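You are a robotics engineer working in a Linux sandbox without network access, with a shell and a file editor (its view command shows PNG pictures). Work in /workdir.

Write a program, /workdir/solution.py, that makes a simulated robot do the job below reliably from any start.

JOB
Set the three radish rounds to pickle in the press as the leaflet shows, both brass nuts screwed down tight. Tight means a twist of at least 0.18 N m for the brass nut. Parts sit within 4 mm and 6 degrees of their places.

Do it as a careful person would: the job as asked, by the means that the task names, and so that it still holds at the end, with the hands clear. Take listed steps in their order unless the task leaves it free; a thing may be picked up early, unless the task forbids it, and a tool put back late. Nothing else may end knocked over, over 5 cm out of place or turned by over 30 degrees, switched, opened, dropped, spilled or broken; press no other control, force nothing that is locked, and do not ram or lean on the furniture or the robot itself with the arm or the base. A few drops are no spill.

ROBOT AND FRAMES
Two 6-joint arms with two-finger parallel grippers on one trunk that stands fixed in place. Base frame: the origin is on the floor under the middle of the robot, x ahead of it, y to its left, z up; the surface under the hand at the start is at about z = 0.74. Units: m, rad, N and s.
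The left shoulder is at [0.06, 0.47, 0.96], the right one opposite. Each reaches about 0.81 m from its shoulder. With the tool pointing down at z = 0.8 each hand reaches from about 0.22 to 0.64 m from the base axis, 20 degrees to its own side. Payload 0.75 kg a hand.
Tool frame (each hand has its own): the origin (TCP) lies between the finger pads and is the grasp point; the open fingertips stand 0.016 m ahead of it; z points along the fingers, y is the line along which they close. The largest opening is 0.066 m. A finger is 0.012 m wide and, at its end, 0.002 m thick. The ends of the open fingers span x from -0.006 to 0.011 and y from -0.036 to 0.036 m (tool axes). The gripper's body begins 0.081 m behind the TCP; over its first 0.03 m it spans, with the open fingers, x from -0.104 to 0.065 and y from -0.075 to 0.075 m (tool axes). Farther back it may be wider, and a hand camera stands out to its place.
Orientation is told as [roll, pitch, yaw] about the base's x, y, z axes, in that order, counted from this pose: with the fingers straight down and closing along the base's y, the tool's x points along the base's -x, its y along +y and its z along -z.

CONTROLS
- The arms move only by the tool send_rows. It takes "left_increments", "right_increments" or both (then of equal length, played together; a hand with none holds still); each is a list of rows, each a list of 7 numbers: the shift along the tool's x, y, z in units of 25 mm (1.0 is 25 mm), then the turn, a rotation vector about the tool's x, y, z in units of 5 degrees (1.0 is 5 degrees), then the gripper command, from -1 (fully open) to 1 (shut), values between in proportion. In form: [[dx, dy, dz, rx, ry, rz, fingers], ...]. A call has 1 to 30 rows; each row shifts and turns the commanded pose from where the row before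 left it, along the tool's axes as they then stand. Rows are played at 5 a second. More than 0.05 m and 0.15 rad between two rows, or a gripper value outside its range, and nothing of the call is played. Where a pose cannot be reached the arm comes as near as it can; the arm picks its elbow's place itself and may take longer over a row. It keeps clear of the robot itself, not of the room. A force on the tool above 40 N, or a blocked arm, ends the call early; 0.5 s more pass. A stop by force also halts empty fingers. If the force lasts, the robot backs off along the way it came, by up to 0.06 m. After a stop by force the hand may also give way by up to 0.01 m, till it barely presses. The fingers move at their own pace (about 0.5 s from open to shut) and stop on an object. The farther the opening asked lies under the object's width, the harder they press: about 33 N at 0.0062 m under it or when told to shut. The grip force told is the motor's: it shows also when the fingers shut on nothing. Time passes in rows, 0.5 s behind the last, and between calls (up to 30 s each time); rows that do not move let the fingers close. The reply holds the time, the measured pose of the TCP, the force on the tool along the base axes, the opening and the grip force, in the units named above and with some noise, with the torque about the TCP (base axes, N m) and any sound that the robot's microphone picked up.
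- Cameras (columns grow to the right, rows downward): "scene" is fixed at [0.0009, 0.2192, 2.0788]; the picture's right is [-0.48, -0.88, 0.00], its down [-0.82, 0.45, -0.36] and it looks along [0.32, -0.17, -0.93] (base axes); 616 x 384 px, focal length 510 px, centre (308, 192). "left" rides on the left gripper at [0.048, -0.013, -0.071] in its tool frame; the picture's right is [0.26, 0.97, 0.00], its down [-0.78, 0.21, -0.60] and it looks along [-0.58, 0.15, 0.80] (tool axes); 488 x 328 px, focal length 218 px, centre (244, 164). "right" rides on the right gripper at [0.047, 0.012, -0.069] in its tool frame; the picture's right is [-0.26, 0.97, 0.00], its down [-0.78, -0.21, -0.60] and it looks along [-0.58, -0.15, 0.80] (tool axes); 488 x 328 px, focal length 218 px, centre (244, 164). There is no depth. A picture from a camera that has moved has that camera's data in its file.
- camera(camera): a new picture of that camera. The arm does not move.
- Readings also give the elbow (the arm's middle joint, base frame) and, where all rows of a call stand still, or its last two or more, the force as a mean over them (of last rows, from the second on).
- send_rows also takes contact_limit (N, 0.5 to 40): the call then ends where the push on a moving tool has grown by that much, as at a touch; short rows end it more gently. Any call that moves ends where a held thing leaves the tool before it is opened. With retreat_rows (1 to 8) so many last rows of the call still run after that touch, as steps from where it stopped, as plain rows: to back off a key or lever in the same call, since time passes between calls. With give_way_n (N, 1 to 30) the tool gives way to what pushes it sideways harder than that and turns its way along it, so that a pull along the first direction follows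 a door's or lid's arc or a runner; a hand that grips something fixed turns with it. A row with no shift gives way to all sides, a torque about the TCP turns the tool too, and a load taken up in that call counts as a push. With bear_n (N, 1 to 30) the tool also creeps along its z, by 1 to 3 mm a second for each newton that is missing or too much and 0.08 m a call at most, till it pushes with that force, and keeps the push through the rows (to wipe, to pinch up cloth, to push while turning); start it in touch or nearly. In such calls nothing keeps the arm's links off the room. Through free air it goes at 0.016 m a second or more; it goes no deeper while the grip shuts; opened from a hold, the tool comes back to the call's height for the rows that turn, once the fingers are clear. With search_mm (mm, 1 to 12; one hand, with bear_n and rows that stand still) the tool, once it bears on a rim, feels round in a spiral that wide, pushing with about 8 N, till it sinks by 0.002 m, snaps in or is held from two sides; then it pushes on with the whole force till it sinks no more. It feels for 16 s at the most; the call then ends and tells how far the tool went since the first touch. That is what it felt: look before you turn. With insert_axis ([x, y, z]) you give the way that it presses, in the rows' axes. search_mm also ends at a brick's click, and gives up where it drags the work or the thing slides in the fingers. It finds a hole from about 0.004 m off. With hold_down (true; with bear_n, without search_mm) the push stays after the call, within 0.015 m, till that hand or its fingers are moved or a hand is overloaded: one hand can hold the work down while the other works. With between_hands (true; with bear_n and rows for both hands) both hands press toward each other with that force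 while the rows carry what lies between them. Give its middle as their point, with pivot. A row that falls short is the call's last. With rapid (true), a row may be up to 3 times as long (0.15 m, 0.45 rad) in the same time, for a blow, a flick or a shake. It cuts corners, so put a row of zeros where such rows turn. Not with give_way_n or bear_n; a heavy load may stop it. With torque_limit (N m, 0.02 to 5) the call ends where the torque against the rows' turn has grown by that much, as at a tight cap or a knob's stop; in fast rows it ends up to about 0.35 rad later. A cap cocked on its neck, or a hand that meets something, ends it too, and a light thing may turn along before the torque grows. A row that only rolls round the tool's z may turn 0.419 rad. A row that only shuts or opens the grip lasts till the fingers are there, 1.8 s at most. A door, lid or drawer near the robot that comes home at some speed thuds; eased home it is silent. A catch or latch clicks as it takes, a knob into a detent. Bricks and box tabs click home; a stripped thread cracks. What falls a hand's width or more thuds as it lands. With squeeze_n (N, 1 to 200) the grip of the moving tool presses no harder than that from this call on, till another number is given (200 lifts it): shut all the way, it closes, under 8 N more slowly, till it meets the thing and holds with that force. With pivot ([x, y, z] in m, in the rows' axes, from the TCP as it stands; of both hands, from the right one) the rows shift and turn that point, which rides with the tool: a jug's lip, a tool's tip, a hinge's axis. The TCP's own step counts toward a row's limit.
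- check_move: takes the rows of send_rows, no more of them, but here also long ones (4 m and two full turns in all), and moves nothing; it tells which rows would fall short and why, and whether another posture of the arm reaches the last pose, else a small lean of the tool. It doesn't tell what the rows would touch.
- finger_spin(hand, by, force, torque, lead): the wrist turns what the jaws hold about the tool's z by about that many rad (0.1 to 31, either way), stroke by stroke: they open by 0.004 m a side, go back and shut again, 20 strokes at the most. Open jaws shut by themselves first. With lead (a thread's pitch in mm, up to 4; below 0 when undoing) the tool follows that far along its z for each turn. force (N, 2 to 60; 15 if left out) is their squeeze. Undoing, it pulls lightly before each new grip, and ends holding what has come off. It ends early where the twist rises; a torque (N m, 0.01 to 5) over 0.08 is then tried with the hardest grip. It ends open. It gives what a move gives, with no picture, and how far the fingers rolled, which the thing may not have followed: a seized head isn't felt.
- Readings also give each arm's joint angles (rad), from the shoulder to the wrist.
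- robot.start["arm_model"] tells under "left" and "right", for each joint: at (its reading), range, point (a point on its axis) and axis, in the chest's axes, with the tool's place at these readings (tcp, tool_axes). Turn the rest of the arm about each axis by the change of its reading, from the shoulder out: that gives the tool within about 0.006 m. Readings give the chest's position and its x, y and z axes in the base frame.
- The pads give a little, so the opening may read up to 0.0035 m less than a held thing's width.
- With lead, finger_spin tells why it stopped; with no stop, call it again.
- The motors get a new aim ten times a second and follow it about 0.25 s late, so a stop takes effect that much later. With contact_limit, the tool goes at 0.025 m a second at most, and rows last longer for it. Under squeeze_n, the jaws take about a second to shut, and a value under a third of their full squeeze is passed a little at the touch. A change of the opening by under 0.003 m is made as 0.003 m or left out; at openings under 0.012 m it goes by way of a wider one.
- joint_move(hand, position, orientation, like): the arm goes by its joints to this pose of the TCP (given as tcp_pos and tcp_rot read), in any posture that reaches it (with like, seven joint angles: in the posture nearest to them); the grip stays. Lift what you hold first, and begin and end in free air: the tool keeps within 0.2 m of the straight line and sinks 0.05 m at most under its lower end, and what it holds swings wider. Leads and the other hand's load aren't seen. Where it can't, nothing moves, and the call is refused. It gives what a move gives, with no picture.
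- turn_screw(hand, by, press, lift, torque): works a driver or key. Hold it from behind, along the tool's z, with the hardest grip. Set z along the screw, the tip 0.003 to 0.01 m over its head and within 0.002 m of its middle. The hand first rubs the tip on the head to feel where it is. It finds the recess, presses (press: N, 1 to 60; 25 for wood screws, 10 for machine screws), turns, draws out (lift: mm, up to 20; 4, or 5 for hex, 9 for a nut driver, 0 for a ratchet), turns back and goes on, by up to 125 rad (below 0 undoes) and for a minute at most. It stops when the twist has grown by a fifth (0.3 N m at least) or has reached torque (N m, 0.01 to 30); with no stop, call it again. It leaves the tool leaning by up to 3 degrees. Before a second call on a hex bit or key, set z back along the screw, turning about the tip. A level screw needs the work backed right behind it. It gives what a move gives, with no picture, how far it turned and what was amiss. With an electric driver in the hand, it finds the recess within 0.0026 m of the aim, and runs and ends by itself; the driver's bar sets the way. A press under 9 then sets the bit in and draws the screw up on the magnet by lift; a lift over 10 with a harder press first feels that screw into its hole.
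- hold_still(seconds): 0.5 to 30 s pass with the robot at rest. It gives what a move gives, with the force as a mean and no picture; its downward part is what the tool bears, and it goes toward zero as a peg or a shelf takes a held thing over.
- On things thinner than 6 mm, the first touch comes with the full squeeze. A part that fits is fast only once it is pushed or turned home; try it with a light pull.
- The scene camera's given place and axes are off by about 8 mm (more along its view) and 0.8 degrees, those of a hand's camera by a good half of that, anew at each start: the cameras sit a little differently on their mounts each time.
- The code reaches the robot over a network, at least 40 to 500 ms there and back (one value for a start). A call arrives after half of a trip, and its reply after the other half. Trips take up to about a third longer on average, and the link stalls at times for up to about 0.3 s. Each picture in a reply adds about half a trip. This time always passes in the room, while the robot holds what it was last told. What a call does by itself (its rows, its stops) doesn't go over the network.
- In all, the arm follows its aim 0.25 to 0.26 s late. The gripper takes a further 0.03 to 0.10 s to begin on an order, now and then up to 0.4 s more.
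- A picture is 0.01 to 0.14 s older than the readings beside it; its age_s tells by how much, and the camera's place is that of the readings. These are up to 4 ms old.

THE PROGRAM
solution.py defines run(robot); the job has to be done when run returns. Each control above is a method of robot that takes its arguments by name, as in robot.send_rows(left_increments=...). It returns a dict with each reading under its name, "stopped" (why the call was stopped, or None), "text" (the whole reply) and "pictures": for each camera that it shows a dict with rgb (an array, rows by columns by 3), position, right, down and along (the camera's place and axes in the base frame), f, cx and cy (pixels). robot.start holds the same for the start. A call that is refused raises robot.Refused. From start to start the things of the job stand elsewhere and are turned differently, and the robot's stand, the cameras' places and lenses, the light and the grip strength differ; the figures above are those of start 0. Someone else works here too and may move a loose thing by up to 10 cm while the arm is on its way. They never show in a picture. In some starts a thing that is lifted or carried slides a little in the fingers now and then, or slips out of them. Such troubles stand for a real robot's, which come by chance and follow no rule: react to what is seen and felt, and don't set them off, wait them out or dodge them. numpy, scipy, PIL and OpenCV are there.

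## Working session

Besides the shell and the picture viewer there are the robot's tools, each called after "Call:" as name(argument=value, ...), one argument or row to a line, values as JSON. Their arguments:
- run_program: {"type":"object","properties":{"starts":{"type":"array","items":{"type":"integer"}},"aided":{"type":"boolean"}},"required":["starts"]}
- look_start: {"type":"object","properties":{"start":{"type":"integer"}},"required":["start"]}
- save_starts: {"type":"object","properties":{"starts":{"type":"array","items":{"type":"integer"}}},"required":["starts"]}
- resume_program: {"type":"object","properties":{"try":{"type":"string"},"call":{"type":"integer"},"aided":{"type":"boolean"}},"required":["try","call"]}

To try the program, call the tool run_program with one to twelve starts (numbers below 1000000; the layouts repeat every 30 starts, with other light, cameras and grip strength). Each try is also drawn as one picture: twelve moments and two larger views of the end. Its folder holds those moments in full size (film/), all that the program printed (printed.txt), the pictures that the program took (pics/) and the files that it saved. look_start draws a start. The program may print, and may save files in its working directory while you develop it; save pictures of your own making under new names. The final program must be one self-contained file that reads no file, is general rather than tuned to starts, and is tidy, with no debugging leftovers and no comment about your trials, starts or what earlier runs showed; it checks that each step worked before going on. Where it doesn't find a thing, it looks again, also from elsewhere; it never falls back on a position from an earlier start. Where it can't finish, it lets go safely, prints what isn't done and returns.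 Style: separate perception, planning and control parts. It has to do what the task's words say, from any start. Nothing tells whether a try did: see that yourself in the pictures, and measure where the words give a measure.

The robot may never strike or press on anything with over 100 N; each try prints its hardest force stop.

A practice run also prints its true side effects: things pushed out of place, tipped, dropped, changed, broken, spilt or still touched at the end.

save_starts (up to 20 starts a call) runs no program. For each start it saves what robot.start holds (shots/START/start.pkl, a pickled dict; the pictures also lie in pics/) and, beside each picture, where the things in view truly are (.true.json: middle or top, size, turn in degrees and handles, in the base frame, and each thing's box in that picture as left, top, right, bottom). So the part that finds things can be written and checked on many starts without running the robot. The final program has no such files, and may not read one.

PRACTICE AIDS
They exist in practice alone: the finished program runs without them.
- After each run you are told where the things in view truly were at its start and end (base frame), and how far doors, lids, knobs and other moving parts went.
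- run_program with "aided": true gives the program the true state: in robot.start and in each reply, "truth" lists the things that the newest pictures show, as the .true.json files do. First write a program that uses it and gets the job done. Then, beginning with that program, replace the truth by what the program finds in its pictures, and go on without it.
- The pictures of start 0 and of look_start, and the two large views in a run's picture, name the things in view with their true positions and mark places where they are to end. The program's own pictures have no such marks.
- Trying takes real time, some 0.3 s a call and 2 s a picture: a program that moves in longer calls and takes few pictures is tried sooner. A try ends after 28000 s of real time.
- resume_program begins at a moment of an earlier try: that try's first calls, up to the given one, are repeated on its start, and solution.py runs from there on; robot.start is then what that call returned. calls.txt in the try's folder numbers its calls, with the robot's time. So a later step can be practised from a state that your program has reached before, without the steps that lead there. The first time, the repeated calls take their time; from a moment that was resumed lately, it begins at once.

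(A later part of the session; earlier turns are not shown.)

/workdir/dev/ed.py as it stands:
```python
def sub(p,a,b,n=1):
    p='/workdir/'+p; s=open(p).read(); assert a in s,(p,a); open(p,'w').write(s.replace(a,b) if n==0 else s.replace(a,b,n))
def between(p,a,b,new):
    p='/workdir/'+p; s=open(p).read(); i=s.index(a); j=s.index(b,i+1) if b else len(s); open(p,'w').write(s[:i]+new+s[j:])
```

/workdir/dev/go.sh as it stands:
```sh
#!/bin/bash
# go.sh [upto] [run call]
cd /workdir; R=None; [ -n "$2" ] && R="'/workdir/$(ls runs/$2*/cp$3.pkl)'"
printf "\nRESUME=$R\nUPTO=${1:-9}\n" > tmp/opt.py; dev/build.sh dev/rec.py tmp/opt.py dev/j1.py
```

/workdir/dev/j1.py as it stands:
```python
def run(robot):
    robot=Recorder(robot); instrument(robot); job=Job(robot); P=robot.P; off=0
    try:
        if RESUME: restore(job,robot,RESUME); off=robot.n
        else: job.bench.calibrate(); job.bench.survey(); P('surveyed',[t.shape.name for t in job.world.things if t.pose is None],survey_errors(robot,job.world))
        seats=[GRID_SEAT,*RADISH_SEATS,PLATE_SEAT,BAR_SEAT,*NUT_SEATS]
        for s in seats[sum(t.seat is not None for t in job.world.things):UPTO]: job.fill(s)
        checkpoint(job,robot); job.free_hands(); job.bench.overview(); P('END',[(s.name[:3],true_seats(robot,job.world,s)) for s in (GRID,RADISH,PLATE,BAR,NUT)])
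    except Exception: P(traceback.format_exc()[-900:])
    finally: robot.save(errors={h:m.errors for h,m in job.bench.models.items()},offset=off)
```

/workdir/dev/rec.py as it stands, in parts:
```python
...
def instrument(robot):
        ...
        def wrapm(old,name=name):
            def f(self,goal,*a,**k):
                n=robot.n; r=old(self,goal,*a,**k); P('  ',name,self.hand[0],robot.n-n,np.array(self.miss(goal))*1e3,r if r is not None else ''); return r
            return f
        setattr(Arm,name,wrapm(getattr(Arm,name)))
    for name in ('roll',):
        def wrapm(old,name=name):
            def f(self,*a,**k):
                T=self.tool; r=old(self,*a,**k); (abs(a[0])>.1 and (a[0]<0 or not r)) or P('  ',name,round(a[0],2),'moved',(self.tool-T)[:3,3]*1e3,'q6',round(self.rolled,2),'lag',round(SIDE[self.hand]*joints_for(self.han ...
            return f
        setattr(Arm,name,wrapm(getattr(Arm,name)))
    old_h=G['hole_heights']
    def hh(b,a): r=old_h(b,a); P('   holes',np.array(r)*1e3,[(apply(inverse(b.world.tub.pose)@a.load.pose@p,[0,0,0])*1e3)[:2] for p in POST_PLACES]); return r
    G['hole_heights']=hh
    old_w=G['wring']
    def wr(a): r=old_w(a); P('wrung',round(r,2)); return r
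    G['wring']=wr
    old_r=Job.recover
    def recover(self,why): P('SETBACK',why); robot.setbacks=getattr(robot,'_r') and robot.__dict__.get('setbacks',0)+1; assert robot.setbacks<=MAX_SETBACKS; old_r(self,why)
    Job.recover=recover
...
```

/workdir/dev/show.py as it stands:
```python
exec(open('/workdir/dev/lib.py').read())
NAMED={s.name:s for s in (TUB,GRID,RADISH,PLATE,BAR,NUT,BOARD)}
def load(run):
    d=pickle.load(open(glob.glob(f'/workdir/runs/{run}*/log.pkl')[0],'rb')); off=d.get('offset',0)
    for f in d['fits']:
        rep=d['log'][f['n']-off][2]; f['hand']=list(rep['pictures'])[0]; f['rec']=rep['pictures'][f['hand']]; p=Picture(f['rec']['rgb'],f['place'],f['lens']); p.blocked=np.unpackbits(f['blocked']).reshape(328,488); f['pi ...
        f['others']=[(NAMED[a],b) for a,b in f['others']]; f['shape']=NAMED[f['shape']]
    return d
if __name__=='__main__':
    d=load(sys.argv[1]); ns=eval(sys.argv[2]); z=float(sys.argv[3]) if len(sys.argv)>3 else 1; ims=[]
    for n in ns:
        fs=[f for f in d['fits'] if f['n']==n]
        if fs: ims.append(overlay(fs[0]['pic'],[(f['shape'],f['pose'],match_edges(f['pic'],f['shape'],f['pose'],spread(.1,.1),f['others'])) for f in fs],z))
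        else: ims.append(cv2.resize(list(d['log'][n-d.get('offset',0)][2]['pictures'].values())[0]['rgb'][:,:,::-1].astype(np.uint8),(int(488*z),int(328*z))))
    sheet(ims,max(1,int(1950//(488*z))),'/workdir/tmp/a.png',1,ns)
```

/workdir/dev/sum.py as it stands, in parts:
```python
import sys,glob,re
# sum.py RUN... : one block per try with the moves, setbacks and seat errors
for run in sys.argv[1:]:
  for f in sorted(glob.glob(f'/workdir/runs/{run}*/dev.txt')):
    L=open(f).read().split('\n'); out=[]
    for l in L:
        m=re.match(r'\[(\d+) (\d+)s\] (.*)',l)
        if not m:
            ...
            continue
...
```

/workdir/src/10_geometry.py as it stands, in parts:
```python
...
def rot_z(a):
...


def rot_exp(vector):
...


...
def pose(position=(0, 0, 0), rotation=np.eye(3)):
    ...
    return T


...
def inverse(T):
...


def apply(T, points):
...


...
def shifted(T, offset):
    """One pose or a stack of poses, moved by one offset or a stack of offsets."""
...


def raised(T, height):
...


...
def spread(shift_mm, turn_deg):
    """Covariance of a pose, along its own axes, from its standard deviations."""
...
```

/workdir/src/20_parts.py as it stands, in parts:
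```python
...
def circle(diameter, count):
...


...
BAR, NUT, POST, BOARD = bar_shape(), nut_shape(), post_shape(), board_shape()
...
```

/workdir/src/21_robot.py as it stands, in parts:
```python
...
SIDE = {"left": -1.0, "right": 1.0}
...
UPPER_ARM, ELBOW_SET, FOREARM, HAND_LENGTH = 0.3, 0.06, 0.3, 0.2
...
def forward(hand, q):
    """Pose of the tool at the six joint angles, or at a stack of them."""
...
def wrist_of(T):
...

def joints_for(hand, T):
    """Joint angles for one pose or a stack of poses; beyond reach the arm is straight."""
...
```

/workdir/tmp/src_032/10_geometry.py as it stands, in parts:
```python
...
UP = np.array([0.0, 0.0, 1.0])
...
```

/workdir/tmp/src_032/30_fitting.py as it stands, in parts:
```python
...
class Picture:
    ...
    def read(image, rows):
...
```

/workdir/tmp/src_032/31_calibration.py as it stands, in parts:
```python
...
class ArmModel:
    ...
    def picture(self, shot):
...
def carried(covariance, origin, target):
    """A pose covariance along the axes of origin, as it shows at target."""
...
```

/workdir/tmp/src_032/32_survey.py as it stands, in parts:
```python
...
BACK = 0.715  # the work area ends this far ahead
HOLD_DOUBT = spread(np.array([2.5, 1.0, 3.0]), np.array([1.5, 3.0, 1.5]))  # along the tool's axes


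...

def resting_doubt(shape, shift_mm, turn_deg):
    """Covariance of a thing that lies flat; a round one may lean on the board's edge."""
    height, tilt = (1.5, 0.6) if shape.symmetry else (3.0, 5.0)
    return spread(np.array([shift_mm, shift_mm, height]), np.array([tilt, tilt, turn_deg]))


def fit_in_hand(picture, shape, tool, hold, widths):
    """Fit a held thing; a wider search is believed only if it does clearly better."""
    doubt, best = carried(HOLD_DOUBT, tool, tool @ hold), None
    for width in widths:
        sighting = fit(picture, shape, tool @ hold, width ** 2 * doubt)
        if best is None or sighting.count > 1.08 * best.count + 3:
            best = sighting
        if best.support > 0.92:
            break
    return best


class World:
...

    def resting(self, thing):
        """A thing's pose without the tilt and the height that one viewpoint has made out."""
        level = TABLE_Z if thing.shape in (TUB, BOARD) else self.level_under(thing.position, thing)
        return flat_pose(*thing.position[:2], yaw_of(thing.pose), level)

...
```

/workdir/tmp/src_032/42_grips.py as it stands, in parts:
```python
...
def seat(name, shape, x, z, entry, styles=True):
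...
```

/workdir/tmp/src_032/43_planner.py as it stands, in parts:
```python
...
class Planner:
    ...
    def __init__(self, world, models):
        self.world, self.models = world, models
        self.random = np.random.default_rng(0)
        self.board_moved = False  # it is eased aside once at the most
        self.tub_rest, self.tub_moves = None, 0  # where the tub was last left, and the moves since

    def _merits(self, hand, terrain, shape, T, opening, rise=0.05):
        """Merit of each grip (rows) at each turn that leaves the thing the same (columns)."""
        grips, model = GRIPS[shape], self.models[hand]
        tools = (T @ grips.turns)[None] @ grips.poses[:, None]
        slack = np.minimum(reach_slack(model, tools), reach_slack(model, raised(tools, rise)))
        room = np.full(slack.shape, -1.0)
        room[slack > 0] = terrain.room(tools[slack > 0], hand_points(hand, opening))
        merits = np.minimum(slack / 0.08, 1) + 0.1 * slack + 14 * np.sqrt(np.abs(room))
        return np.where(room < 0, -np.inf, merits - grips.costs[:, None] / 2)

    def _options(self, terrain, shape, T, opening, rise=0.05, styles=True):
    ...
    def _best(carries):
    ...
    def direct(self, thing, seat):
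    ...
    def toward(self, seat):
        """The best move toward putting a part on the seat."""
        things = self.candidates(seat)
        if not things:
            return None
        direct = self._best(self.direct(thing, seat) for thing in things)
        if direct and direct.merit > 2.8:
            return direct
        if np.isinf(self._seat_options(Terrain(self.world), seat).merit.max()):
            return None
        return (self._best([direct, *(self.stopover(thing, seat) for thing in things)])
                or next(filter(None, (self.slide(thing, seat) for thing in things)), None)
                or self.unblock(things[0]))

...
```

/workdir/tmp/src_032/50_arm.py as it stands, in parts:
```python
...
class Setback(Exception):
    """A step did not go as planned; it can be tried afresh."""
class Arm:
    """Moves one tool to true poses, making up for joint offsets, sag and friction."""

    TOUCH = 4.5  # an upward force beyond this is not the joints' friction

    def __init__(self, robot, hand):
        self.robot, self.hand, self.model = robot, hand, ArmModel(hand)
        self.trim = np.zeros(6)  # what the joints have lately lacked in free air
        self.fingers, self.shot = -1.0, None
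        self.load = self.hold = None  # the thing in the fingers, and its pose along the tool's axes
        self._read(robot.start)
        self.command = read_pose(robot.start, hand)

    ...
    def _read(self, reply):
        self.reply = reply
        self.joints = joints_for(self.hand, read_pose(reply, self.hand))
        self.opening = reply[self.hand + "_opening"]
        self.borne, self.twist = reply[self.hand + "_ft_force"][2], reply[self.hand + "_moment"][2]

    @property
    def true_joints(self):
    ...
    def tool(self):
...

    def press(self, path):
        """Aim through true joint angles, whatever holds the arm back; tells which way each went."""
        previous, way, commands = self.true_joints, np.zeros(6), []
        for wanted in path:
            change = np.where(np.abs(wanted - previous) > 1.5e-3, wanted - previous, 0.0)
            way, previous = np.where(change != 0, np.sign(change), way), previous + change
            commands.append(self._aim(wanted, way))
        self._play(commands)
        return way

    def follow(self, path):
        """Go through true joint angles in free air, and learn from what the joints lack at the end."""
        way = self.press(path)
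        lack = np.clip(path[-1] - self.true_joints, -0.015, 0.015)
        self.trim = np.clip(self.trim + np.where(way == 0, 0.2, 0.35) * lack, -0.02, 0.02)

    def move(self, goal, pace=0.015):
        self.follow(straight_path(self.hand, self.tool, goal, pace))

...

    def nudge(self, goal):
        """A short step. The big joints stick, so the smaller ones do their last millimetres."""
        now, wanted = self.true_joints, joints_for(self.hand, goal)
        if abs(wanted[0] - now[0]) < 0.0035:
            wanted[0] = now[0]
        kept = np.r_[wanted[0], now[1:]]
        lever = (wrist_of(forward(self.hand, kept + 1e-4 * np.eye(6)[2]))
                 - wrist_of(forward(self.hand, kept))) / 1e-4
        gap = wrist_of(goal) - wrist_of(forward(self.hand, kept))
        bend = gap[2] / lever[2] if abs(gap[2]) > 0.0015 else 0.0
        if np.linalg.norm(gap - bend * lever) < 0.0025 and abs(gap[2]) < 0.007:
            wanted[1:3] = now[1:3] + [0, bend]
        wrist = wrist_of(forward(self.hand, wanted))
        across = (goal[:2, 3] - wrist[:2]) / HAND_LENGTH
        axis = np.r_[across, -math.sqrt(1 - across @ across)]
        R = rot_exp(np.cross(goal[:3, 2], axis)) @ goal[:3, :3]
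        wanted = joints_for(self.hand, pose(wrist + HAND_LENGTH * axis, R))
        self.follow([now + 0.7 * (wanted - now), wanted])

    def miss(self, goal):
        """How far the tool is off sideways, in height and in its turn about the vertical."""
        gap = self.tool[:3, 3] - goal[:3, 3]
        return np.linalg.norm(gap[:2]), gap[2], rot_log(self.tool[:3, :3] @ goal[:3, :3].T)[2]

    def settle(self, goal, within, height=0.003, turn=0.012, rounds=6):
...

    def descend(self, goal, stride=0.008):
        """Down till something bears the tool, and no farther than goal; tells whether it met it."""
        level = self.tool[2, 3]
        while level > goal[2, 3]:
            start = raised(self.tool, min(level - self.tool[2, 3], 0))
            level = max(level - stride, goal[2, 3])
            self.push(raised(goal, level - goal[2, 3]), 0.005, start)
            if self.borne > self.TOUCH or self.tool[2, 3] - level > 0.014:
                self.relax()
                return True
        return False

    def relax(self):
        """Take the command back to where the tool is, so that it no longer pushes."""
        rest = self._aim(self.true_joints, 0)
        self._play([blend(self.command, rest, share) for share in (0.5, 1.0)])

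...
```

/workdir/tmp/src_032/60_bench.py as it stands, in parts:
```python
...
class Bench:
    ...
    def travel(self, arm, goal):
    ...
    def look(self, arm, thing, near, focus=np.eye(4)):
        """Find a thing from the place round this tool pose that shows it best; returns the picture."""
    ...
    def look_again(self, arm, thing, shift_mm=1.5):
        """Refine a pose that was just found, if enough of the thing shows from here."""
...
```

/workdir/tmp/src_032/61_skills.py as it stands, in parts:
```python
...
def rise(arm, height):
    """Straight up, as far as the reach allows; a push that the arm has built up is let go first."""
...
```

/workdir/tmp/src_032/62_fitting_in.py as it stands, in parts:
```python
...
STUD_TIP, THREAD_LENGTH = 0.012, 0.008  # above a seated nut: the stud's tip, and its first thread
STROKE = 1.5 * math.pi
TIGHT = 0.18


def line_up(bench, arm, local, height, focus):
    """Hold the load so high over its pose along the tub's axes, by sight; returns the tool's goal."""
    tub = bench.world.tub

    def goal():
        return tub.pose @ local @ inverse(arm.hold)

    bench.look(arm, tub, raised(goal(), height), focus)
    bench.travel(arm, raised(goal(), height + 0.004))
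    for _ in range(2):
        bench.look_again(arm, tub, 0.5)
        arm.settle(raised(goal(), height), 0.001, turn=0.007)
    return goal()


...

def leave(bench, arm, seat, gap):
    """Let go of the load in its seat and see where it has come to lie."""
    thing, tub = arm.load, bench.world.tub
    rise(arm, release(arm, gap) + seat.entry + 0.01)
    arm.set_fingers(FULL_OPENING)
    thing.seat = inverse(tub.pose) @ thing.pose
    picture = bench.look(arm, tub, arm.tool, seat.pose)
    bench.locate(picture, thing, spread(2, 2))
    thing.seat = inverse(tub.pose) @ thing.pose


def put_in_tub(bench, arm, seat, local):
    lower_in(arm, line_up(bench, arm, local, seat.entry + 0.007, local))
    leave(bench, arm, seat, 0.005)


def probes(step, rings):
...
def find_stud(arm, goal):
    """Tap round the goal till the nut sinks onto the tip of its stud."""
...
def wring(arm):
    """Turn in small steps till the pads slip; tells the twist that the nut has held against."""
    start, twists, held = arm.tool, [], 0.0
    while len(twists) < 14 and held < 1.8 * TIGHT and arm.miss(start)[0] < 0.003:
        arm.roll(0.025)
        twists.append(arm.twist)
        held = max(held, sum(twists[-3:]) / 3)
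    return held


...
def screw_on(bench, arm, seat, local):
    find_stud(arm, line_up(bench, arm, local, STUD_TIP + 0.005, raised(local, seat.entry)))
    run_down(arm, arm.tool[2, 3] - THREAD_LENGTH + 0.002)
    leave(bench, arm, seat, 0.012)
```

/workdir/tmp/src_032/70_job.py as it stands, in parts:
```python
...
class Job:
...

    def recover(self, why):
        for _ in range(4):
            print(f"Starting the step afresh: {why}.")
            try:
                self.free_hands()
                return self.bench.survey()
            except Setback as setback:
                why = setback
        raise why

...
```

```bash
cd /workdir; cat > tmp/e.py <<'E'
exec(open('/workdir/dev/ed.py').read())
s='src/32_survey.py'
sub(s,'''HOLD_DOUBT = spread(np.array([2.5, 1.0, 3.0]), np.array([1.5, 3.0, 1.5]))  # along the tool's axes
''','')
between(s,'def resting_doubt','    for width in widths:','''def resting_doubt(shape, shift_mm, turn_deg):
    """Covariance of a thing that lies flat. No picture tells the tilt of a round one."""
    height, tilt = (1.5, 0.6) if shape.symmetry else (3.0, 0.2)
    return spread(np.array([shift_mm, shift_mm, height]), np.array([tilt, tilt, turn_deg]))


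def fit_in_hand(picture, shape, tool, hold, widths):
    """Fit a held thing; a wider search is believed only if it does clearly better."""
    doubt = spread(np.array([2.5, 1.0, 3.0]), np.array([1.5, 3.0, 1.5]) if shape.symmetry else 0.1)
    doubt, best = carried(doubt, tool, tool @ hold), None
''')
sub(s,'''    def resting(self, thing):''','''    def leans(self, thing):
        """Whether a round thing lies partly on the board's edge."""
        if thing.shape.symmetry or self.board.pose is None:
            return False
        beyond = (np.abs(apply(inverse(self.board.pose), thing.position)) - BOARD.size / 2)[:2].max()
        return -0.005 < beyond < thing.shape.size[0] / 2

    def resting(self, thing):''')
p='src/43_planner.py'
sub(p,'''        self.tub_rest, self.tub_moves = None, 0  # where the tub was last left, and the moves since
''','''        self.tub_rest, self.tub_moves = None, 0  # where the tub was last left, and the moves since
        self.mishaps = {hand: [] for hand in SIDE}  # tool poses at which a step has failed
''')
sub(p,'''        return np.where(room < 0, -np.inf, merits - grips.costs[:, None] / 2)
''','''        return np.where(room < 0, -np.inf, merits - grips.costs[:, None] / 2 - self._distrust(hand, tools))

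    def _distrust(self, hand, tools):
        """How often steps have failed at or over these tool poses."""
        return sum((np.linalg.norm((tools - failed)[..., :2, 3], axis=-1) < 0.012) * 0.7 *
                   (np.linalg.norm((tools - failed)[..., :3, :3], axis=(-1, -2)) < 0.17)
                   for failed in self.mishaps[hand])
''')
sub(p,"self._best(self.direct(thing, seat) for thing in things)","self._best(self.direct(thing, seat) for thing in things if not self.world.leans(thing))")
a='src/50_arm.py'
sub(a,'''    TOUCH = 4.5  # an upward force beyond this is not the joints' friction
''','''    FREE, TOUCH = 2.5, 3.5  # upward forces that the joints' friction mostly, and always, stays under
''')
sub(a,'''        self.borne, self.twist = reply[self.hand + "_ft_force"][2], reply[self.hand + "_moment"][2]
''','''        self.borne, self.moment = reply[self.hand + "_ft_force"][2], np.array(reply[self.hand + "_moment"])
''')
between(a,'    def follow(self, path):','    def move(self','''    def _learn(self, wanted, way):
        lack = np.clip(wanted - self.true_joints, -0.015, 0.015)
        self.trim = np.clip(self.trim + np.where(way == 0, 0.2, 0.35) * lack, -0.02, 0.02)

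    def follow(self, path):
        """Go through true joint angles in free air, and learn from what the joints lack at the end."""
        self._learn(path[-1], self.press(path))

''')
between(a,'    def nudge(self, goal):','    def miss(self','''    def _big_joints(self, goal):
        """Joint angles for a goal nearby; the shoulder is not turned by less than it sticks."""
        wanted = joints_for(self.hand, goal)
        if abs(wanted[0] - self.true_joints[0]) < 0.0035:
            wanted[0] = self.true_joints[0]
        return wanted

    def _pointing(self, joints, goal):
        """The same big joints, with the wrist bent so that the tool is plumb with the goal."""
        wrist = wrist_of(forward(self.hand, joints))
        across = (goal[:2, 3] - wrist[:2]) / HAND_LENGTH
        axis = np.r_[across, -math.sqrt(1 - across @ across)]
        R = rot_exp(np.cross(goal[:3, 2], axis)) @ goal[:3, :3]
        return joints_for(self.hand, pose(wrist + HAND_LENGTH * axis, R))

    def nudge(self, goal):
        """A short step. The big joints stick, so the smaller ones do their last millimetres."""
        now, wanted = self.true_joints, self._big_joints(goal)
        kept = np.r_[wanted[0], now[1:]]
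        lever = (wrist_of(forward(self.hand, kept + 1e-4 * np.eye(6)[2]))
                 - wrist_of(forward(self.hand, kept))) / 1e-4
        gap = wrist_of(goal) - wrist_of(forward(self.hand, kept))
        bend = gap[2] / lever[2] if abs(gap[2]) > 0.0015 else 0.0
        if np.linalg.norm(gap - bend * lever) < 0.0025 and abs(gap[2]) < 0.007:
            wanted[1:3] = now[1:3] + [0, bend]
        wanted = self._pointing(wanted, goal)
        self.follow([now + 0.7 * (wanted - now), wanted])

''')
between(a,'    def descend(self','    def relax','''    def descend(self, goal, stride=0.008, tipping=np.inf):
        """Down till something bears or tips the tool, and no farther than goal.

        Tells the moment with which it met something, or None.
        """
        level, last = self.tool[2, 3], self.true_joints
        while level > goal[2, 3] + 0.001:
            level = max(level - stride, goal[2, 3])
            wanted = self._pointing(self._big_joints(raised(goal, level - goal[2, 3])), goal)
            way = self.press([last + share * (wanted - last) for share in (0.45, 0.85, 1.0)], last)
            moment, last = self.moment, wanted
            if self.borne > self.TOUCH or np.linalg.norm(moment[:2]) > tipping or self.tool[2, 3] - level > 0.012:
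                self.relax()
                return moment
            if self.borne < self.FREE:
                self._learn(wanted, way)
        return None

''')
sub(a,'''    def press(self, path):
        """Aim through true joint angles, whatever holds the arm back; tells which way each went."""
        previous, way, commands = self.true_joints, np.zeros(6), []
''','''    def press(self, path, start=None):
        """Aim through true joint angles, whatever holds the arm back; tells which way each went."""
        previous, way, commands = self.true_joints if start is None else start, np.zeros(6), []
''')
f='src/62_fitting_in.py'
sub(f,"twists.append(arm.twist)","twists.append(arm.moment[2])")
between(f,'def line_up','def leave','''def seated(bench, arm, local):
    """The pose of the tool at which its load has this pose along the tub's axes."""
    return bench.world.tub.pose @ local @ inverse(arm.hold)


def line_up(bench, arm, local, height, focus):
    """Hold the load so high over its pose along the tub's axes, by sight."""
    bench.look(arm, bench.world.tub, raised(seated(bench, arm, local), height), focus)
    bench.travel(arm, raised(seated(bench, arm, local), height + 0.004))
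    for _ in range(2):
        bench.look_again(arm, bench.world.tub, 0.5)
        arm.settle(raised(seated(bench, arm, local), height), 0.001, turn=0.007)


def lower_in(bench, arm, seat, local):
    """Down to just over the seat. A part that catches is lifted, and shifted away from that side."""
    tub, offset = bench.world.tub, np.zeros(3)
    for corner in itertools.islice(itertools.cycle(circle(2, 4)[0] @ rot_z(math.pi / 4)), 7):
        goal = seated(bench, arm, shifted(local, offset))
        moment = arm.descend(raised(goal, seat.entry - 0.004), 0.004, TIPPING)
        if moment is None:
            moment = arm.descend(raised(goal, 0.008), tipping=TIPPING)
        if moment is None or arm.miss(goal)[1] < 0.006:
            return
        away = np.cross(moment, UP) @ tub.pose[:3, :3]
        away = np.sign(away) * (np.abs(away) > 0.09)
        offset = np.clip(0.6 * offset + 0.0011 * (away if away.any() else corner), -0.002, 0.002)
        rise(arm, 0.007)
        bench.look_again(arm, tub, 0.5)
        goal = seated(bench, arm, shifted(local, offset))
        arm.settle(raised(goal, min(arm.miss(goal)[1], seat.entry + 0.007)), 0.001, turn=0.007)
    raise Setback(f"the {arm.load.shape.name} does not go in")


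def touch_down(bench, arm, local):
    """The last millimetres; the touch pushes the tool aside, which is made good before letting go."""
    bench.picture(arm)
    goal = seated(bench, arm, local)
    arm.settle(raised(goal, arm.miss(goal)[1]), 0.001, 0.01, rounds=3)
    arm.descend(raised(goal, -0.012), 0.004)
    if arm.miss(goal)[1] > 0.005:
        raise Setback(f"the {arm.load.shape.name} does not go right down")
    arm.settle(raised(goal, arm.miss(goal)[1] + 0.001), 0.0012, 0.01, rounds=4)


''')
sub(f,'''    lower_in(arm, line_up(bench, arm, local, seat.entry + 0.007, local))
''','''    line_up(bench, arm, local, seat.entry + 0.007, local)
    lower_in(bench, arm, seat, local)
    touch_down(bench, arm, local)
''')
sub(f,'''    find_stud(arm, line_up(bench, arm, local, STUD_TIP + 0.005, raised(local, seat.entry)))
''','''    line_up(bench, arm, local, STUD_TIP + 0.005, raised(local, seat.entry))
    find_stud(arm, seated(bench, arm, local))
''')
sub(f,"TIGHT = 0.18\n","TIGHT = 0.18\nTIPPING = 0.18  # a moment about a level axis beyond this is not the joints' friction\n")
j='src/70_job.py'
sub(j,'''    def recover(self, why):
''','''    def recover(self, why):
        for hand in set(SIDE) - self.bench.parked:
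            self.planner.mishaps[hand].append(self.bench.arms[hand].tool)
''')
sub('dev/rec.py',"r if r is not None else ''); return r","r if r is not None else '',self.__dict__.pop('strides','')); return r")
sub('dev/rec.py',"    old_h=G['hole_heights']","""    old_pr=Arm.press
    def pr(self,path,start=None):
        r=old_pr(self,path,start)
        if start is not None: self.strides=self.__dict__.get('strides','')+f" {np.linalg.norm((self.tool-forward(self.hand,path[-1]))[:2,3])*1e3:.1f}/{self.borne:.0f}"
        return r
    Arm.press=pr
    old_h=G['hole_heights']""")
E
python tmp/e.py; grep -n "descend(" src/*.py; python dev/p1.py "range(0,30,2)" > tmp/pa.txt & python dev/p1.py "range(1,30,2)" > tmp/pb.txt; wait; nproc; cat tmp/pa.txt tmp/pb.txt | sort -n | cut -c1-330
```

```text
src/50_arm.py:141:    def descend(self, goal, stride=0.008, tipping=np.inf):
src/61_skills.py:22:    arm.descend(goal, stride=0.012)
src/61_skills.py:78:    arm.descend(raised(goal, -0.016))
src/61_skills.py:91:    arm.descend(raised(press, -0.016))
src/62_fitting_in.py:32:        moment = arm.descend(raised(goal, seat.entry - 0.004), 0.004, TIPPING)
src/62_fitting_in.py:34:            moment = arm.descend(raised(goal, 0.008), tipping=TIPPING)
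src/62_fitting_in.py:52:    arm.descend(raised(goal, -0.012), 0.004)
src/62_fitting_in.py:102:        arm.descend(raised(shifted(goal(0.025), offset), seat.entry - 0.013), stride=0.006)
src/62_fitting_in.py:110:        arm.descend(raised(goal(0.0, 0.009 * swing), seat.entry - 0.013), stride=0.004)
src/62_fitting_in.py:117:    arm.descend(raised(goal(), -0.012), stride=0.006)
src/62_fitting_in.py:126:        arm.descend(shifted(goal, offset), stride=0.005)
2
0 dragL8[-27   3] dragR-8[-19   0] griL20(4.3) radL20(3.4) rad>R-8(3.5) radR-8(4.1) rad>R45(2.4) radL-8(4.1) nut>R-8(3.7) slide-plaL34[-6  2] plaL-20(5.0) barR45(3.9) nutR0(4.6) nutL0(4.5) 17s
1 dragL-8[-37  14] dragR-8[-31  -1] griL-15(4.3) radR20(3.7) radR-8(4.1) radL-8(4.1) slide-plaL33[-6 13] plaL-20(4.8) slide-barR33[-4 -2] barR8(4.2) nutR0(4.6) nutL0(3.7) 8s
2 dragL-8[-37   6] dragR8[-25  -1] griL20(4.3) radR20(3.7) radR-8(4.1) radL-8(4.1) nut>R40(3.5) slide-plaL34[-5 13] plaL-25(4.9) barR0(4.2) nutR0(4.6) nutL0(4.5) 8s
3 gri>L0(3.8) dragL-15[  0 104] griL-25(4.2) radR-8(4.1) rad>L-8(3.4) radR-8(4.1) radL-8(4.1) nut>R8(3.5) pla>R45(2.8) plaR-30(4.8) barR0(4.2) nutR0(4.6) nutL0(4.4) 15s
4 bar>R-20(3.7) dragR15[-22 -65] griL-25(4.8) radR-20(2.7) radR-8(4.1) radL-8(4.1) nut>R45(3.4) plaL-25(4.8) barR8(4.2) nutR0(4.6) nutL0(4.5) 17s
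5 nut>R-8(4.3) dragR25[ -19 -113] griL-25(4.8) radL-20(2.7) radR-8(4.1) radL-8(4.1) nut>R0(3.8) slide-plaL40[-3 19] slide-plaL20[-3  1] plaL-20(5.0) bar>R20(3.5) barR8(4.2) nutR0(3.2) nutL0(4.6) 29s
6 dragL-8[-22  22] dragR-8[-20   0] griL-25(4.8) radR20(3.7) radR-25(3.6) radL-8(4.1) nut>R8(3.6) slide-plaR40[-1  7] slide-plaL33[-4 12] plaL-20(5.0) barR15(4.2) nutR0(4.6) nutL0(4.5) 11s
7 bar>R8(3.7) dragR-8[ -5 -38] dragL8[-11   0] griL-25(4.8) radL20(3.7) radR-8(4.1) radL-8(4.1) nut>R15(3.5) slide-plaL20[-4  2] plaL-20(5.0) barR8(4.2) nutR0(4.6) nutL0(4.6) 12s
8 dragL-8[-25  39] griL-25(4.8) radR-20(2.7) rad>R8(3.4) radR-8(4.1) rad>L20(3.5) radL-8(4.1) nut>R30(3.5) slide-plaR40[-1  4] slide-plaL33[-3 15] plaL-20(5.0) barR0(4.2) nutR0(4.5) nutL0(4.6) 28s
9 bar>R0(3.7) dragR15[ -7 -83] dragL8[-11   0] griL-25(4.8) radL20(3.7) radR-8(4.1) radL-8(4.1) nut>R0(3.8) slide-plaL33[-3 11] plaL25(5.0) barR0(4.2) nutR0(4.6) nutL0(4.6) 12s
10 gri>L-15(4.0) dragL-15[-14  72] dragR-8[-10   0] griL20(3.8) radR20(3.7) rad>L0(3.5) radR-8(4.1) rad>R0(3.5) radL-8(4.1) nut>R-8(3.4) slide-plaR33[-3 -7] plaR-20(5.0) barR0(4.2) nutR0(4.6) nutL0(4.5) 20s
11 slide-cutR0[-2  0] dragL8[-32   0] dragR-8[-28  -1] griL-25(4.8) radR20(3.7) radR-8(4.1) rad>L0(3.5) radL-8(4.1) nut>R35(3.5) slide-plaR33[ -5 -11] plaR25(5.0) barR0(4.2) nutR0(4.6) nutL0(4.6) 12s
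12 dragL-8[-14  22] dragR-8[-13   0] griL-25(4.6) radR20(3.7) radR-8(4.1) radL-8(4.1) nut>R-8(3.7) slide-plaR40[1 6] slide-plaL34[-4 14] plaL25(5.0) barR0(4.2) nutR0(4.5) nutL0(4.5) 10s
13 rad>R0(4.2) dragL15[-39  23] dragR8[-25  -1] griL-15(4.3) radR20(3.7) radR-8(4.1) radL-8(4.1) nut>R15(3.8) nut>R0(3.7) slide-plaR47[-3  6] slide-plaL33[-3 13] plaL-20(5.0) barR0(4.2) nutR0(4.6) nutL0(4.5) 18s
14 dragR15[-37 -44] dragL8[-27   1] griL-25(4.8) radL20(3.7) radR-8(4.1) rad>L0(3.5) radL-8(4.1) nut>R45(2.9) slide-plaL33[-4 10] plaL-20(5.0) barR0(4.2) nutR0(4.5) nutL0(4.6) 12s
15 bar>R-15(4.0) dragR-8[-13 -33] dragL8[-15   0] griL-25(4.8) radL20(3.7) radR-8(4.1) rad>L0(3.5) radL-8(4.1) nut>R0(3.6) slide-plaL33[-4 12] plaL-20(5.0) barR8(4.2) nutR0(4.5) nutL0(4.5) 15s
16 dragR-8[-12 -20] dragL-8[-38   2] griL-25(4.8) radL20(3.7) radR-8(4.1) rad>L0(3.5) radL-8(4.1) nut>R0(3.8) slide-plaL33[-5 13] plaL25(5.0) barR0(4.2) nutR0(4.6) nutL0(4.5) 12s
17 slide-cutR0[-3  0] gri>L0(4.1) dragL15[-40  47] dragR-8[-26  -1] griL-15(4.3) radR20(3.7) rad>R0(3.5) radR-8(4.1) radL-8(4.1) nut>R0(3.6) slide-plaR47[-1  5] slide-plaL33[-3 13] plaL-20(5.0) barR0(4.2) nutR0(4.6) nutL0(4.5) 21s
18 dragL-8[-8 41] dragR-8[-16   0] griL-25(4.8) radR20(3.7) radR-8(4.1) rad>R-8(3.4) radL-8(4.1) nut>R-20(3.4) slide-plaR34[-7 -3] plaR-30(4.8) barR0(4.2) nutR0(4.6) nutL0(4.5) 11s
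19 slide-cutL20[-3  0] rad>R-8(4.2) bar>R0(4.3) dragR30[-55 -84] dragL-8[-44   2] griL-25(4.8) radL20(2.8) radR-8(3.7) rad>R0(3.5) radL-8(4.1) nut>R40(2.9) slide-plaL33[-7 12] plaL-25(4.8) barR0(4.2) nutR0(4.5) nutL0(4.5) 25s
20 slide-cutL0[-2  0] dragL-8[-22  22] dragR-8[-20   0] griL20(4.3) radR20(3.7) radR-8(4.1) rad>R-8(3.3) radL-8(4.1) nut>R20(3.5) pla>R45(2.8) plaR-25(4.9) barR0(4.2) nutR0(4.6) nutL0(4.5) 11s
21 gri>L-8(4.1) dragL-15[-22  72] dragR-8[-16   0] griL-15(4.3) radR20(3.7) radR-8(4.1) radL-20(3.5) nut>R0(3.6) slide-plaR20[-4  0] plaR-30(4.6) barR0(4.2) nutR0(4.6) nutL0(4.5) 10s
22 dragL-8[-22  22] dragR-8[-20   0] griL-25(4.8) radR20(3.7) radR-8(4.1) rad>R-8(3.5) radL-8(4.1) nut>R25(3.5) slide-plaR34[ -4 -12] plaR25(5.0) barR0(4.2) nutR0(4.6) nutL0(4.5) 11s
23 griL-15(4.3) radL-8(3.7) radR-8(4.1) radL-8(4.1) nut>R0(3.7) slide-plaL33[-1  7] plaL25(5.0) barR0(4.3) nutR0(4.6) nutL0(4.6) 9s
24 dragL-20[-36  52] griL-15(4.3) radR-20(2.7) rad>R0(3.5) radR-8(4.1) rad>L0(3.5) radL-8(4.1) nut>R-8(3.6) slide-plaR34[-6 -4] plaR-20(5.0) barR0(4.2) nutR0(4.6) nutL0(4.5) 22s
25 bar>R-30(3.7) dragR-20[-47 -62] dragL-8[-24   1] griL-25(4.8) radL20(3.7) rad>R0(3.5) radR-8(4.1) radL-8(4.1) nut>R0(3.7) slide-plaL20[-4  2] plaL-20(5.0) barR8(4.2) nut>R15(3.8) nutR0(4.6) nutL0(4.6) 23s
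26 dragL-8[-15  31] dragR8[-23  -1] griL-15(4.3) radR20(3.7) radR-8(4.1) radL-25(3.6) nut>R-8(3.6) slide-plaR40[0 6] slide-plaL33[-3 17] plaL-20(5.0) barR0(4.2) nutR0(4.6) nutL0(4.5) 11s
27 rad>R0(4.3) dragR20[-35 -79] dragL-8[-31   1] griL-15(4.3) radR20(3.7) radR-8(4.1) radL-8(4.1) nut>R-8(3.6) slide-plaL33[-6  2] plaL-20(5.0) barR8(3.3) nutR0(3.6) nutL0(4.5) 11s
28 slide-cutL0[-3  0] dragR-15[-41 -12] dragL-8[-35   1] griL-15(4.3) radL20(2.9) radR-8(3.7) rad>R15(3.3) radL-8(4.1) nut>R-15(3.8) nut>R20(3.6) slide-plaL40[-7  3] plaL25(5.0) barR0(4.2) nutR0(4.5) nutL0(4.4) 17s
29 dragL-8[-15  12] dragR8[-14   0] griL-15(4.3) radR20(3.7) rad>R0(3.5) radR-8(4.1) rad>L0(3.5) radL-8(4.1) nut>R-8(3.4) slide-plaR40[-4 -8] plaR-30(4.8) barR25(4.1) nutR0(4.6) nutL0(4.5) 15s
```

```bash
cd /workdir; cat > tmp/e.py <<'E'
exec(open('/workdir/dev/ed.py').read())
a='src/50_arm.py'
between(a,"        level, last = self.tool[2, 3], self.true_joints","    def relax","""        level, last = self.tool[2, 3], self.true_joints
        while level > goal[2, 3] + 0.001:
            step, before = min(stride, level - goal[2, 3]), self.tool[2, 3]
            level -= step
            wanted = self._pointing(self._big_joints(raised(goal, level - goal[2, 3])), goal)
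            way = self.press([last + share * (wanted - last) for share in (0.45, 0.85, 1.0)], last)
            moment, last, stalled = self.moment, wanted, before - self.tool[2, 3] < 0.65 * step
            if (self.borne > self.FRICTION * (1.3 if stalled else 2.6) or np.linalg.norm(moment[:2]) > tipping
                    or self.tool[2, 3] - level > 0.012):
                self.relax()
                return moment
            if self.borne < self.FRICTION or not stalled:
                self._learn(wanted, way)
        return None

""")
sub(a,"    FREE, TOUCH = 2.5, 3.5  # upward forces that the joints' friction mostly, and always, stays under\n","    FRICTION = 2.6  # the upward force that the joints' friction feigns on the way down, at the most\n")
E
python tmp/e.py; dev/go.sh 4 032_start2 77
```

```text
2345 solution.py
```

Call:
resume_program(
  try="032_start2",
  call=77,
  aided=true,
)

```text
start 2: the program ran to its end; ended at 462 s after 206 calls; force stops 0; side effects: none; picture: runs/034_start2/film.png
truly, at the start (base frame, m): radish round middle [0.312, -0.287, 0.751], turned -30.0 degrees; radish round middle [0.438, -0.32, 0.751], turned -4.0 degrees; radish round middle [0.366, 0.003, 0.757], turned -90.0 degrees; press tub middle [0.506, -0.014, 0.799], turned -93.0 degrees; drain grid middle [0.478, 0.27, 0.751], turned 2.0 degrees; pressing plate middle [0.634, -0.001, 0.76], turned -87.0 degrees; cross bar middle [0.561, -0.236, 0.748], turned 13.0 degrees; brass nut middle [0.398, -0.2, 0.749], turned 0.0 degrees; brass nut middle [0.667, -0.135, 0.749], turned 118.0 degrees; small cutting board middle [0.367, 0.077, 0.743], turned -90.0 degrees; noodle chute middle [0.497, 0.348, 0.764], turned -180.0 degrees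; noodle chute middle [0.497, 0.418, 0.764], turned -180.0 degrees
truly, at the end (base frame, m): radish round middle [0.476, -0.069, 0.778], turned -148.0 degrees; radish round middle [0.478, -0.013, 0.778], turned -170.0 degrees; radish round middle [0.479, 0.043, 0.778], turned -90.0 degrees; press tub middle [0.478, -0.012, 0.799], turned -91.0 degrees; drain grid middle [0.479, -0.014, 0.774], turned -91.0 degrees; pressing plate middle [0.634, -0.001, 0.76], turned -87.0 degrees; cross bar middle [0.561, -0.236, 0.748], turned 13.0 degrees; brass nut middle [0.398, -0.2, 0.749], turned 0.0 degrees; brass nut middle [0.667, -0.135, 0.749], turned 118.0 degrees; short post middle [0.367, 0.562, 0.771], turned -90.0 degrees; short post middle [0.412, 0.562, 0.771], turned -90.0 degrees; medium post middle [0.457, 0.562, 0.791], turned -90.0 degrees; thumb nut middle [0.437, -0.61, 0.75], turned -90.0 degrees; thumb nut middle [0.437, -0.53, 0.75], turned -90.0 degrees; medium post middle [0.502, 0.562, 0.791], turned -90.0 degrees; tall post middle [0.547, 0.562, 0.811], turned -90.0 degrees
Starting the step afresh: the tub is not where it was.
```

```bash
cd /workdir; python dev/sum.py 034; grep -v "   fit" runs/034_start2/dev.txt | cut -c1-170; grep -B8 SETBACK runs/034_start2/dev.txt | cut -c1-170
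```

```text
034_start2 77:gri 
  **94 the tub is not where it was** 111:gri 152:rad 197:rad 236:rad 
  END 462s  gri -2. -1. 22.5 0 rad -57. 1. 27.5 0 -1. -0. 27.5 0 55. -0. 27.5 0 pla bar nut 
[77 0s] CARRY grid left lean 25 merit 4.2 [528.2 228.1] -> the grid in the tub
[80 162s]    settle l 0 [0.1 0.7 0.3]  
[82 164s]    fingers 20 -> 19.6 0.1
[82 164s]    settle l 0 [ 0.7  0.  -0.6]  
[85 167s]    descend l 3 [ 2.6 -1.6 -1.3]   0.6/1 0.9/1 2.6/0
[86 168s]    fingers 0 -> 3.1 30.3
[94 181s] SETBACK the tub is not where it was
[103 197s]    descend l 4 [ 4.2 14.9  7.1] [ 0.1  0.3 -0.1]  0.6/1 1.4/2 4.2/8
[104 198s]    fingers 18 -> 18.0 0.1
[111 209s] CARRY grid left lean -25 merit 4.8 [605.2 183.6] -> the grid in the tub
[115 219s]    settle l 0 [ 1.6 -0.7 -3.7]  
[117 220s]    fingers 20 -> 19.8 0.0
[117 220s]    settle l 0 [1.  0.  1.5]  
[120 224s]    descend l 3 [ 0.6 -0.8  5.9]   0.5/2 1.7/1 0.6/1
[121 225s]    fingers 0 -> 3.1 29.9
[130 239s]    settle l 2 [ 0.6 -0.5 -0.5]  
[131 239s]    settle l 0 [ 0.5 -0.7 -0.4]  
[134 243s]    descend l 3 [ 2.5 -3.   0.4]   0.7/0 1.4/0 2.5/0
[138 248s]    descend l 4 [ 1.1 -1.9 -2.4]   0.2/1 0.6/1 0.7/2 1.1/1
[140 249s]    settle l 1 [0.9 0.8 1.2]  
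[144 254s]    descend l 4 [2.  9.9 6.4] [-0.  -0.2 -0. ]  1.4/-0 1.3/0 1.9/5
[146 256s]    settle l 2 [ 0.9 -0.9  1.1]  
[147 257s]    fingers 9 -> 7.9 0.1
[152 263s]   SEAT est [ 0.  -1.3 -0.7] true [(array([-1. , -1. , 22.5]), 0)]
[152 263s] CARRY radish round right lean -15 merit 2.8 [ 439.1 -320.4] -> a radish round in bay 2
[158 288s]    settle r 0 [ 1.4 -0.3  1.1]  
[160 289s]    fingers 62 -> 62.0 0.0
[160 289s]    settle r 0 [ 0.6  0.  -0.9]  
[163 292s]    descend r 3 [2.1 0.8 1.3]   1.0/0 0.9/1 2.1/0
[164 294s]    fingers 0 -> 44.4 11.2
[174 313s]    settle r 2 [ 0.9  1.8 -0.7]  
[176 314s]    settle r 1 [0.5 1.4 0.9]  
[179 318s]    descend r 3 [ 0.5  0.5 -1.8]   0.4/2 0.6/0 0.5/1
[183 323s]    descend r 4 [ 2.9 -3.7 -2.4]   1.3/1 0.3/1 1.9/-0 2.9/1
[186 325s]    settle r 2 [0.4 1.  1.2]  
[190 330s]    descend r 4 [ 1.4 10.   3.4] [-0. -0. -0.]  0.4/0 0.3/0 1.3/4
[191 331s]    settle r 1 [ 0.3 -0.9 -1.9]  
[192 332s]    fingers 51 -> 49.1 0.1
[197 338s]   SEAT est [0.2 0.4 2. ] true [(array([ 0. ,  0. , 27.5]), 0)]
[197 338s] CARRY radish round right lean -8 merit 4.1 [ 313.3 -288.1] -> a radish round in bay 1
[200 346s]    settle r 0 [2.2 1.3 2.4]  
[202 347s]    fingers 62 -> 62.0 0.0
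[203 348s]    settle r 1 [ 1.7 -0.1 -1.8]  
[206 352s]    descend r 3 [ 1.   0.4 -0.5]   2.2/1 0.8/1 1.0/1
[207 354s]    fingers 0 -> 44.4 11.6
[216 371s]    settle r 1 [0.8 1.1 1.8]  
[218 372s]    settle r 1 [0.4 0.9 4.2]  
[221 376s]    descend r 3 [ 0.6 -0.3 -2.4]   0.4/-0 1.7/0 0.6/0
[225 381s]    descend r 4 [ 0.9 -1.7 -2.4]   1.1/2 0.3/0 1.3/1 0.9/0
[226 381s]    settle r 0 [ 1.   0.  -2.4]  
[230 386s]    descend r 4 [0.5 9.6 3.4] [-0.  -0.  -0.1]  1.5/-0 0.7/0 1.1/4
[230 386s]    settle r 0 [ 0.5 -1.   3.4]  
[231 387s]    fingers 51 -> 49.7 0.1
[236 392s]   SEAT est [0.7 0.6 0.3] true [(array([-55. ,   1. ,  27.5]), 0), (array([ 0. ,  0. , 27.5]), 0)]
[236 392s] CARRY radish round left lean -8 merit 3.7 [365.7   3.3] -> a radish round in bay 3
[242 409s]    settle l 0 [ 1.3  1.1 -1.8]  
[244 411s]    fingers 62 -> 62.0 0.0
[244 411s]    settle l 0 [ 1.7  0.  -3.8]  
[247 414s]    descend l 3 [ 1.2  1.2 -0.4]   0.8/1 0.5/1 1.2/2
[248 416s]    fingers 0 -> 45.1 11.3
[256 427s]    settle l 1 [0.8 1.6 3.5]  
[257 427s]    settle l 0 [0.8 1.  4.3]  
[260 431s]    descend l 3 [ 1.1 -0.2  0.9]   0.6/0 0.5/1 1.1/1
[264 436s]    descend l 4 [ 1.8 -2.3 -0.5]   1.1/0 0.5/1 0.9/1 1.8/1
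[266 437s]    settle l 1 [0.8 0.6 1.9]  
[270 442s]    descend l 4 [ 5.1 14.4 -0.9] [-0.   0.1 -0. ]  2.1/0 0.2/2 2.6/4
[272 444s]    settle l 2 [ 0.6 -3.3  1.8]  
[273 445s]    fingers 51 -> 51.0 0.0
[278 451s]   SEAT est [-1.  -0.3  3. ] true [(array([-57. ,   1. ,  27.5]), 0), (array([-1. , -0. , 27.5]), 0), (array([55. , -0. , 27.5]), 0)]
[283 462s] END [('gri', [(array([-2. , -1. , 22.5]), 0)]), ('rad', [(array([-57. ,   1. ,  27.5]), 0), (array([-1. , -0. , 27.5]), 0), (array([55. , -0. , 27.5]), 0)]), (
[82 164s]    settle l 0 [ 0.7  0.  -0.6]  
[85 167s]    descend l 3 [ 2.6 -1.6 -1.3]   0.6/1 0.9/1 2.6/0
[86 168s]    fingers 0 -> 3.1 30.3
[89 171s]    fit grid 0.98/219 [-0.2 -0.   0.2] [-0.1 -0.1 -0.1] err [-2.9  2.6 -1.8] yaw 1.0 tilt 0.3/0
[92 179s]    fit grid 0.92/210 [ 0.  -0.1 -0.1] [ 0.1 -0.3  0.1] err [-1.8  1.7 -2. ] yaw 0.0 tilt 0.7/1
[92 179s]    fit tub 0.90/31 [ 1.3  4.2 -1. ] [0.2 0.1 0.2] err [-5.5  3.3 -1.4] yaw 0.9 tilt 0.2/0
[94 181s]    fit grid 0.94/215 [-0.   0.2  0.1] [-0.   0.  -0.1] err [-1.5  3.1 -2. ] yaw 0.2 tilt 0.3/0
[94 181s]    fit tub 0.24/6 [0.5 0.4 0.1] [-0.1 -0.1  0.1] err [-6.   3.7 -1.3] yaw 1.0 tilt 0.1/0
[94 181s] SETBACK the tub is not where it was
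```

```bash
cd /workdir; python dev/trace.py 034_start2 128 145;  python dev/trace.py 034_start2 176 191; python dev/trace.py 034_start2 264 272; python dev/show.py 034_start2 "[92,94,131]" 1.3
```

```text
129 l 2 daim [ 10 -14  18  -7 -22  11] dq [  4   0   9  -8 -16  14] lag [  6 -25   6  -5  -9  10] [474.2  17.6 840.6] F [ 1 -2 -1] 
130 l 2 daim [-5  0  3  6 -2 -6] dq [ 0  1 10  3 -9  1] lag [  1 -26  -1  -3  -2   3] [472.7  17.9 836.6] F [ 2 -2 -1] 
132 l 3 daim [ 0 21 -6 -1 -5  3] dq [ 0 10  2  2 -4  1] lag [  1 -15  -8  -5  -3   5] [471.6  18.5 830. ] F [-1  3  0] 
133 l 3 daim [ 0  4  8 -3 -8  7] dq [  0   1  14  -1 -17   3] lag [  2 -11 -14  -8   7   9] [471.   18.9 825.6] F [ 1 -1  0] 
134 l 3 daim [ 0  4 -3  1 -1 -2] dq [ 0  1  7 -4 -3  7] lag [  2  -8 -23  -3   9   0] [470.8  20.3 823.3] F [-1  3  0] 
135 l 3 daim [  0  18  -9  -5 -19  12] dq [  1  22 -17  -4  -5   4] lag [  1 -12 -16  -5  -5   8] [472.4  18.  816.1] F [-4  4  1] 
136 l 3 daim [  1  12  17  -6 -17  10] dq [ -1   9  11  -5 -24   8] lag [ 2 -9 -9 -6  2  9] [472.7  17.8 808.5] F [-1  1  1] 
137 l 3 daim [  0  14   3  -2 -14   6] dq [  0   9   9  -5 -20  10] lag [  2  -4 -15  -3   8   5] [472.7  17.7 801.3] F [0 0 2] 
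138 l 3 daim [ 0 10 -6 -2 -7  3] dq [ 0 16 -2 -1 -2  0] lag [  2 -10 -19  -4   3   9] [472.   19.2 792.4] F [-2  3  1] 
140 l 2 daim [  0 -12   2   1  -6  -3] dq [ 1 -1 -1  3  0  3] lag [  1 -21 -16  -5  -3   2] [471.5  18.2 793.2] F [-3  3 -1] 
141 l 3 daim [ 1 21 -2 -6 -4  8] dq [-1 12 -2 -7 -5  2] lag [  2 -12 -16  -4  -3   9] [472.4  19.5 787.2] F [-3  5  0] 
142 l 3 daim [-1  6  1  4 -9 -3] dq [  0   4  -2  -1 -13   6] lag [  2 -10 -14   0   2   1] [473.4  17.2 785.9] F [0 0 0] 
143 l 3 daim [ 0  7  1 -3 -6  6] dq [  0   9 -11  -1   7   2] lag [  1 -11  -2  -2 -12   6] [474.   17.1 784.1] F [-6  6  5] 
144 l 2 daim [  0 -11 -15  -1  13  -2] dq [  0   4 -10   4  11  -2] lag [  2 -26  -6  -6  -9   6] [474.   17.  784.3] F [-5  7  2] 
145 l 2 daim [  0 -22  20   4  -6  -8] dq [  0  -5  10  -1 -10   0] lag [  2 -43   3  -2  -5  -2] [473.8  17.1 784.3] F [ 4 -5 -2] 
176 r 2 daim [  0   1 -10  -5   8   6] dq [ 0  1 -2 -3  8  1] lag [  3 -37  32   9 -27  -6] [476.7 -15.9 843.3] F [-2 -2 -1] 
177 r 3 daim [ 0 19  8  2 -9 -6] dq [ 0 10 -1 -1 -9 -1] lag [  2 -28  41  12 -28 -10] [477.5 -15.6 837.6] F [0 1 2] 
178 r 3 daim [  0   2   8   1 -10  -2] dq [  0   5   6   1 -10  -1] lag [  3 -31  43  12 -27 -12] [477.7 -15.7 832.9] F [-1 -1  0] 
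179 r 3 daim [ 0  2  8  3 -9 -4] dq [ 0  0  4 -1 -6  0] lag [  2 -30  46  16 -31 -15] [477.6 -15.6 831.3] F [0 1 1] 
180 r 3 daim [  0   7  13   1 -20  -5] dq [  0  11   3   3 -16 -10] lag [  2 -34  55  14 -35 -10] [478.  -14.5 824.1] F [2 1 1] 
181 r 3 daim [  0   7  11   0 -20  -3] dq [  0   6  16   2 -19  -2] lag [  3 -33  50  12 -36 -10] [477.2 -15.3 815.7] F [-1  0  1] 
182 r 3 daim [  0   9   7   1 -19  -3] dq [  0   1  40   0 -41  -2] lag [  3 -25  18  13 -14 -11] [475.9 -17.1 803.4] F [3 2 0] 
183 r 3 daim [ 0  6 -2  0 -2  2] dq [ 0  7 -3  3  3 -1] lag [  3 -25  18  11 -19  -9] [474.8 -17.3 800.2] F [-6 -5  1] 
185 r 2 daim [  0 -15   8   1 -19  -7] dq [ -1   2  -6   6 -20 -10] lag [  3 -43  32   6 -19  -6] [478.4 -13.4 801.6] F [ 4  4 -1] 
186 r 2 daim [-1  2 -5 -1 10  8] dq [ 0 -2  4 -3 10  3] lag [  2 -39  23   9 -18  -1] [476.6 -15.4 801.1] F [-1 -2 -1] 
187 r 3 daim [  0  24 -14  -2   2   1] dq [ 0  4 -4 -4 -1  4] lag [  3 -20  14  11 -14  -4] [477.4 -15.5 799.6] F [-3 -2  0] 
188 r 3 daim [ 0  9 10  2 -8 -9] dq [ 0  8  1  4 -6 -6] lag [  3 -19  22   9 -16  -8] [476.8 -15.5 794.4] F [1 1 0] 
189 r 3 daim [ 0  8  0  3 -6 -2] dq [  0   7 -13   2   5  -3] lag [  3 -19  35   9 -27  -7] [477.1 -14.2 793.9] F [-4 -5  4] 
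190 r 2 daim [  0 -18 -13   2  10   2] dq [ 0  0 -1 -2 -1  1] lag [  3 -37  23  12 -17  -6] [477.5 -14.1 794. ] F [-3 -4  0] 
191 r 2 daim [ 0  0 -1 -7  6  9] dq [ 0  0 -2 -3 10  8] lag [  3 -37  24   8 -20  -5] [476.8 -15.4 794.1] F [-3 -3  0] 
264 l 3 daim [-1  6 -1  3 -4 -2] dq [ 0 10 -2  0 -1 -2] lag [  0 -12 -10   1  -4  -3] [476.2  50.7 801.1] F [-2  3  1] 
266 l 2 daim [  0 -13  -2   3 -11  -2] dq [ 0  2 -5 -1 -8  2] lag [  0 -27  -6   5  -7  -7] [478.2  48.8 801.7] F [-2  2  0] 
267 l 3 daim [  0  23 -13   0   4  -1] dq [-1  8 -5  4 -7 -6] lag [  1 -12 -14   2   3  -1] [479.3  47.7 798.8] F [-1  1  0] 
268 l 3 daim [-1  6 14  3 -7 -2] dq [ 1  9 -2 -1  5  2] lag [ -1 -14   2   5  -9  -5] [477.6  48.6 794.2] F [-3  2  2] 
269 l 3 daim [  1   5   4  -3 -10   4] dq [  0   1  -1   2 -12  -1] lag [  0 -10   7   0  -7   0] [479.3  46.8 794.1] F [-4  3  4] 
270 l 2 daim [  0 -16 -14   2   2   0] dq [  1   0 -14  -1   8   1] lag [  0 -25   7   3 -13  -1] [481.   45.  798.7] F [-3  4  1] 
271 l 2 daim [  1   0 -25  -5  42   8] dq [  0   1 -21  -5  38   2] lag [  0 -27   3   3  -9   5] [479.9  46.7 804. ] F [-4  3  1] 
272 l 2 daim [  0 -25  39   3 -26  -4] dq [  0  -2  30   3 -26   3] lag [  0 -49  12   4  -8  -2] [477.8  48.2 796.4] F [ 4 -4 -2] 
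```

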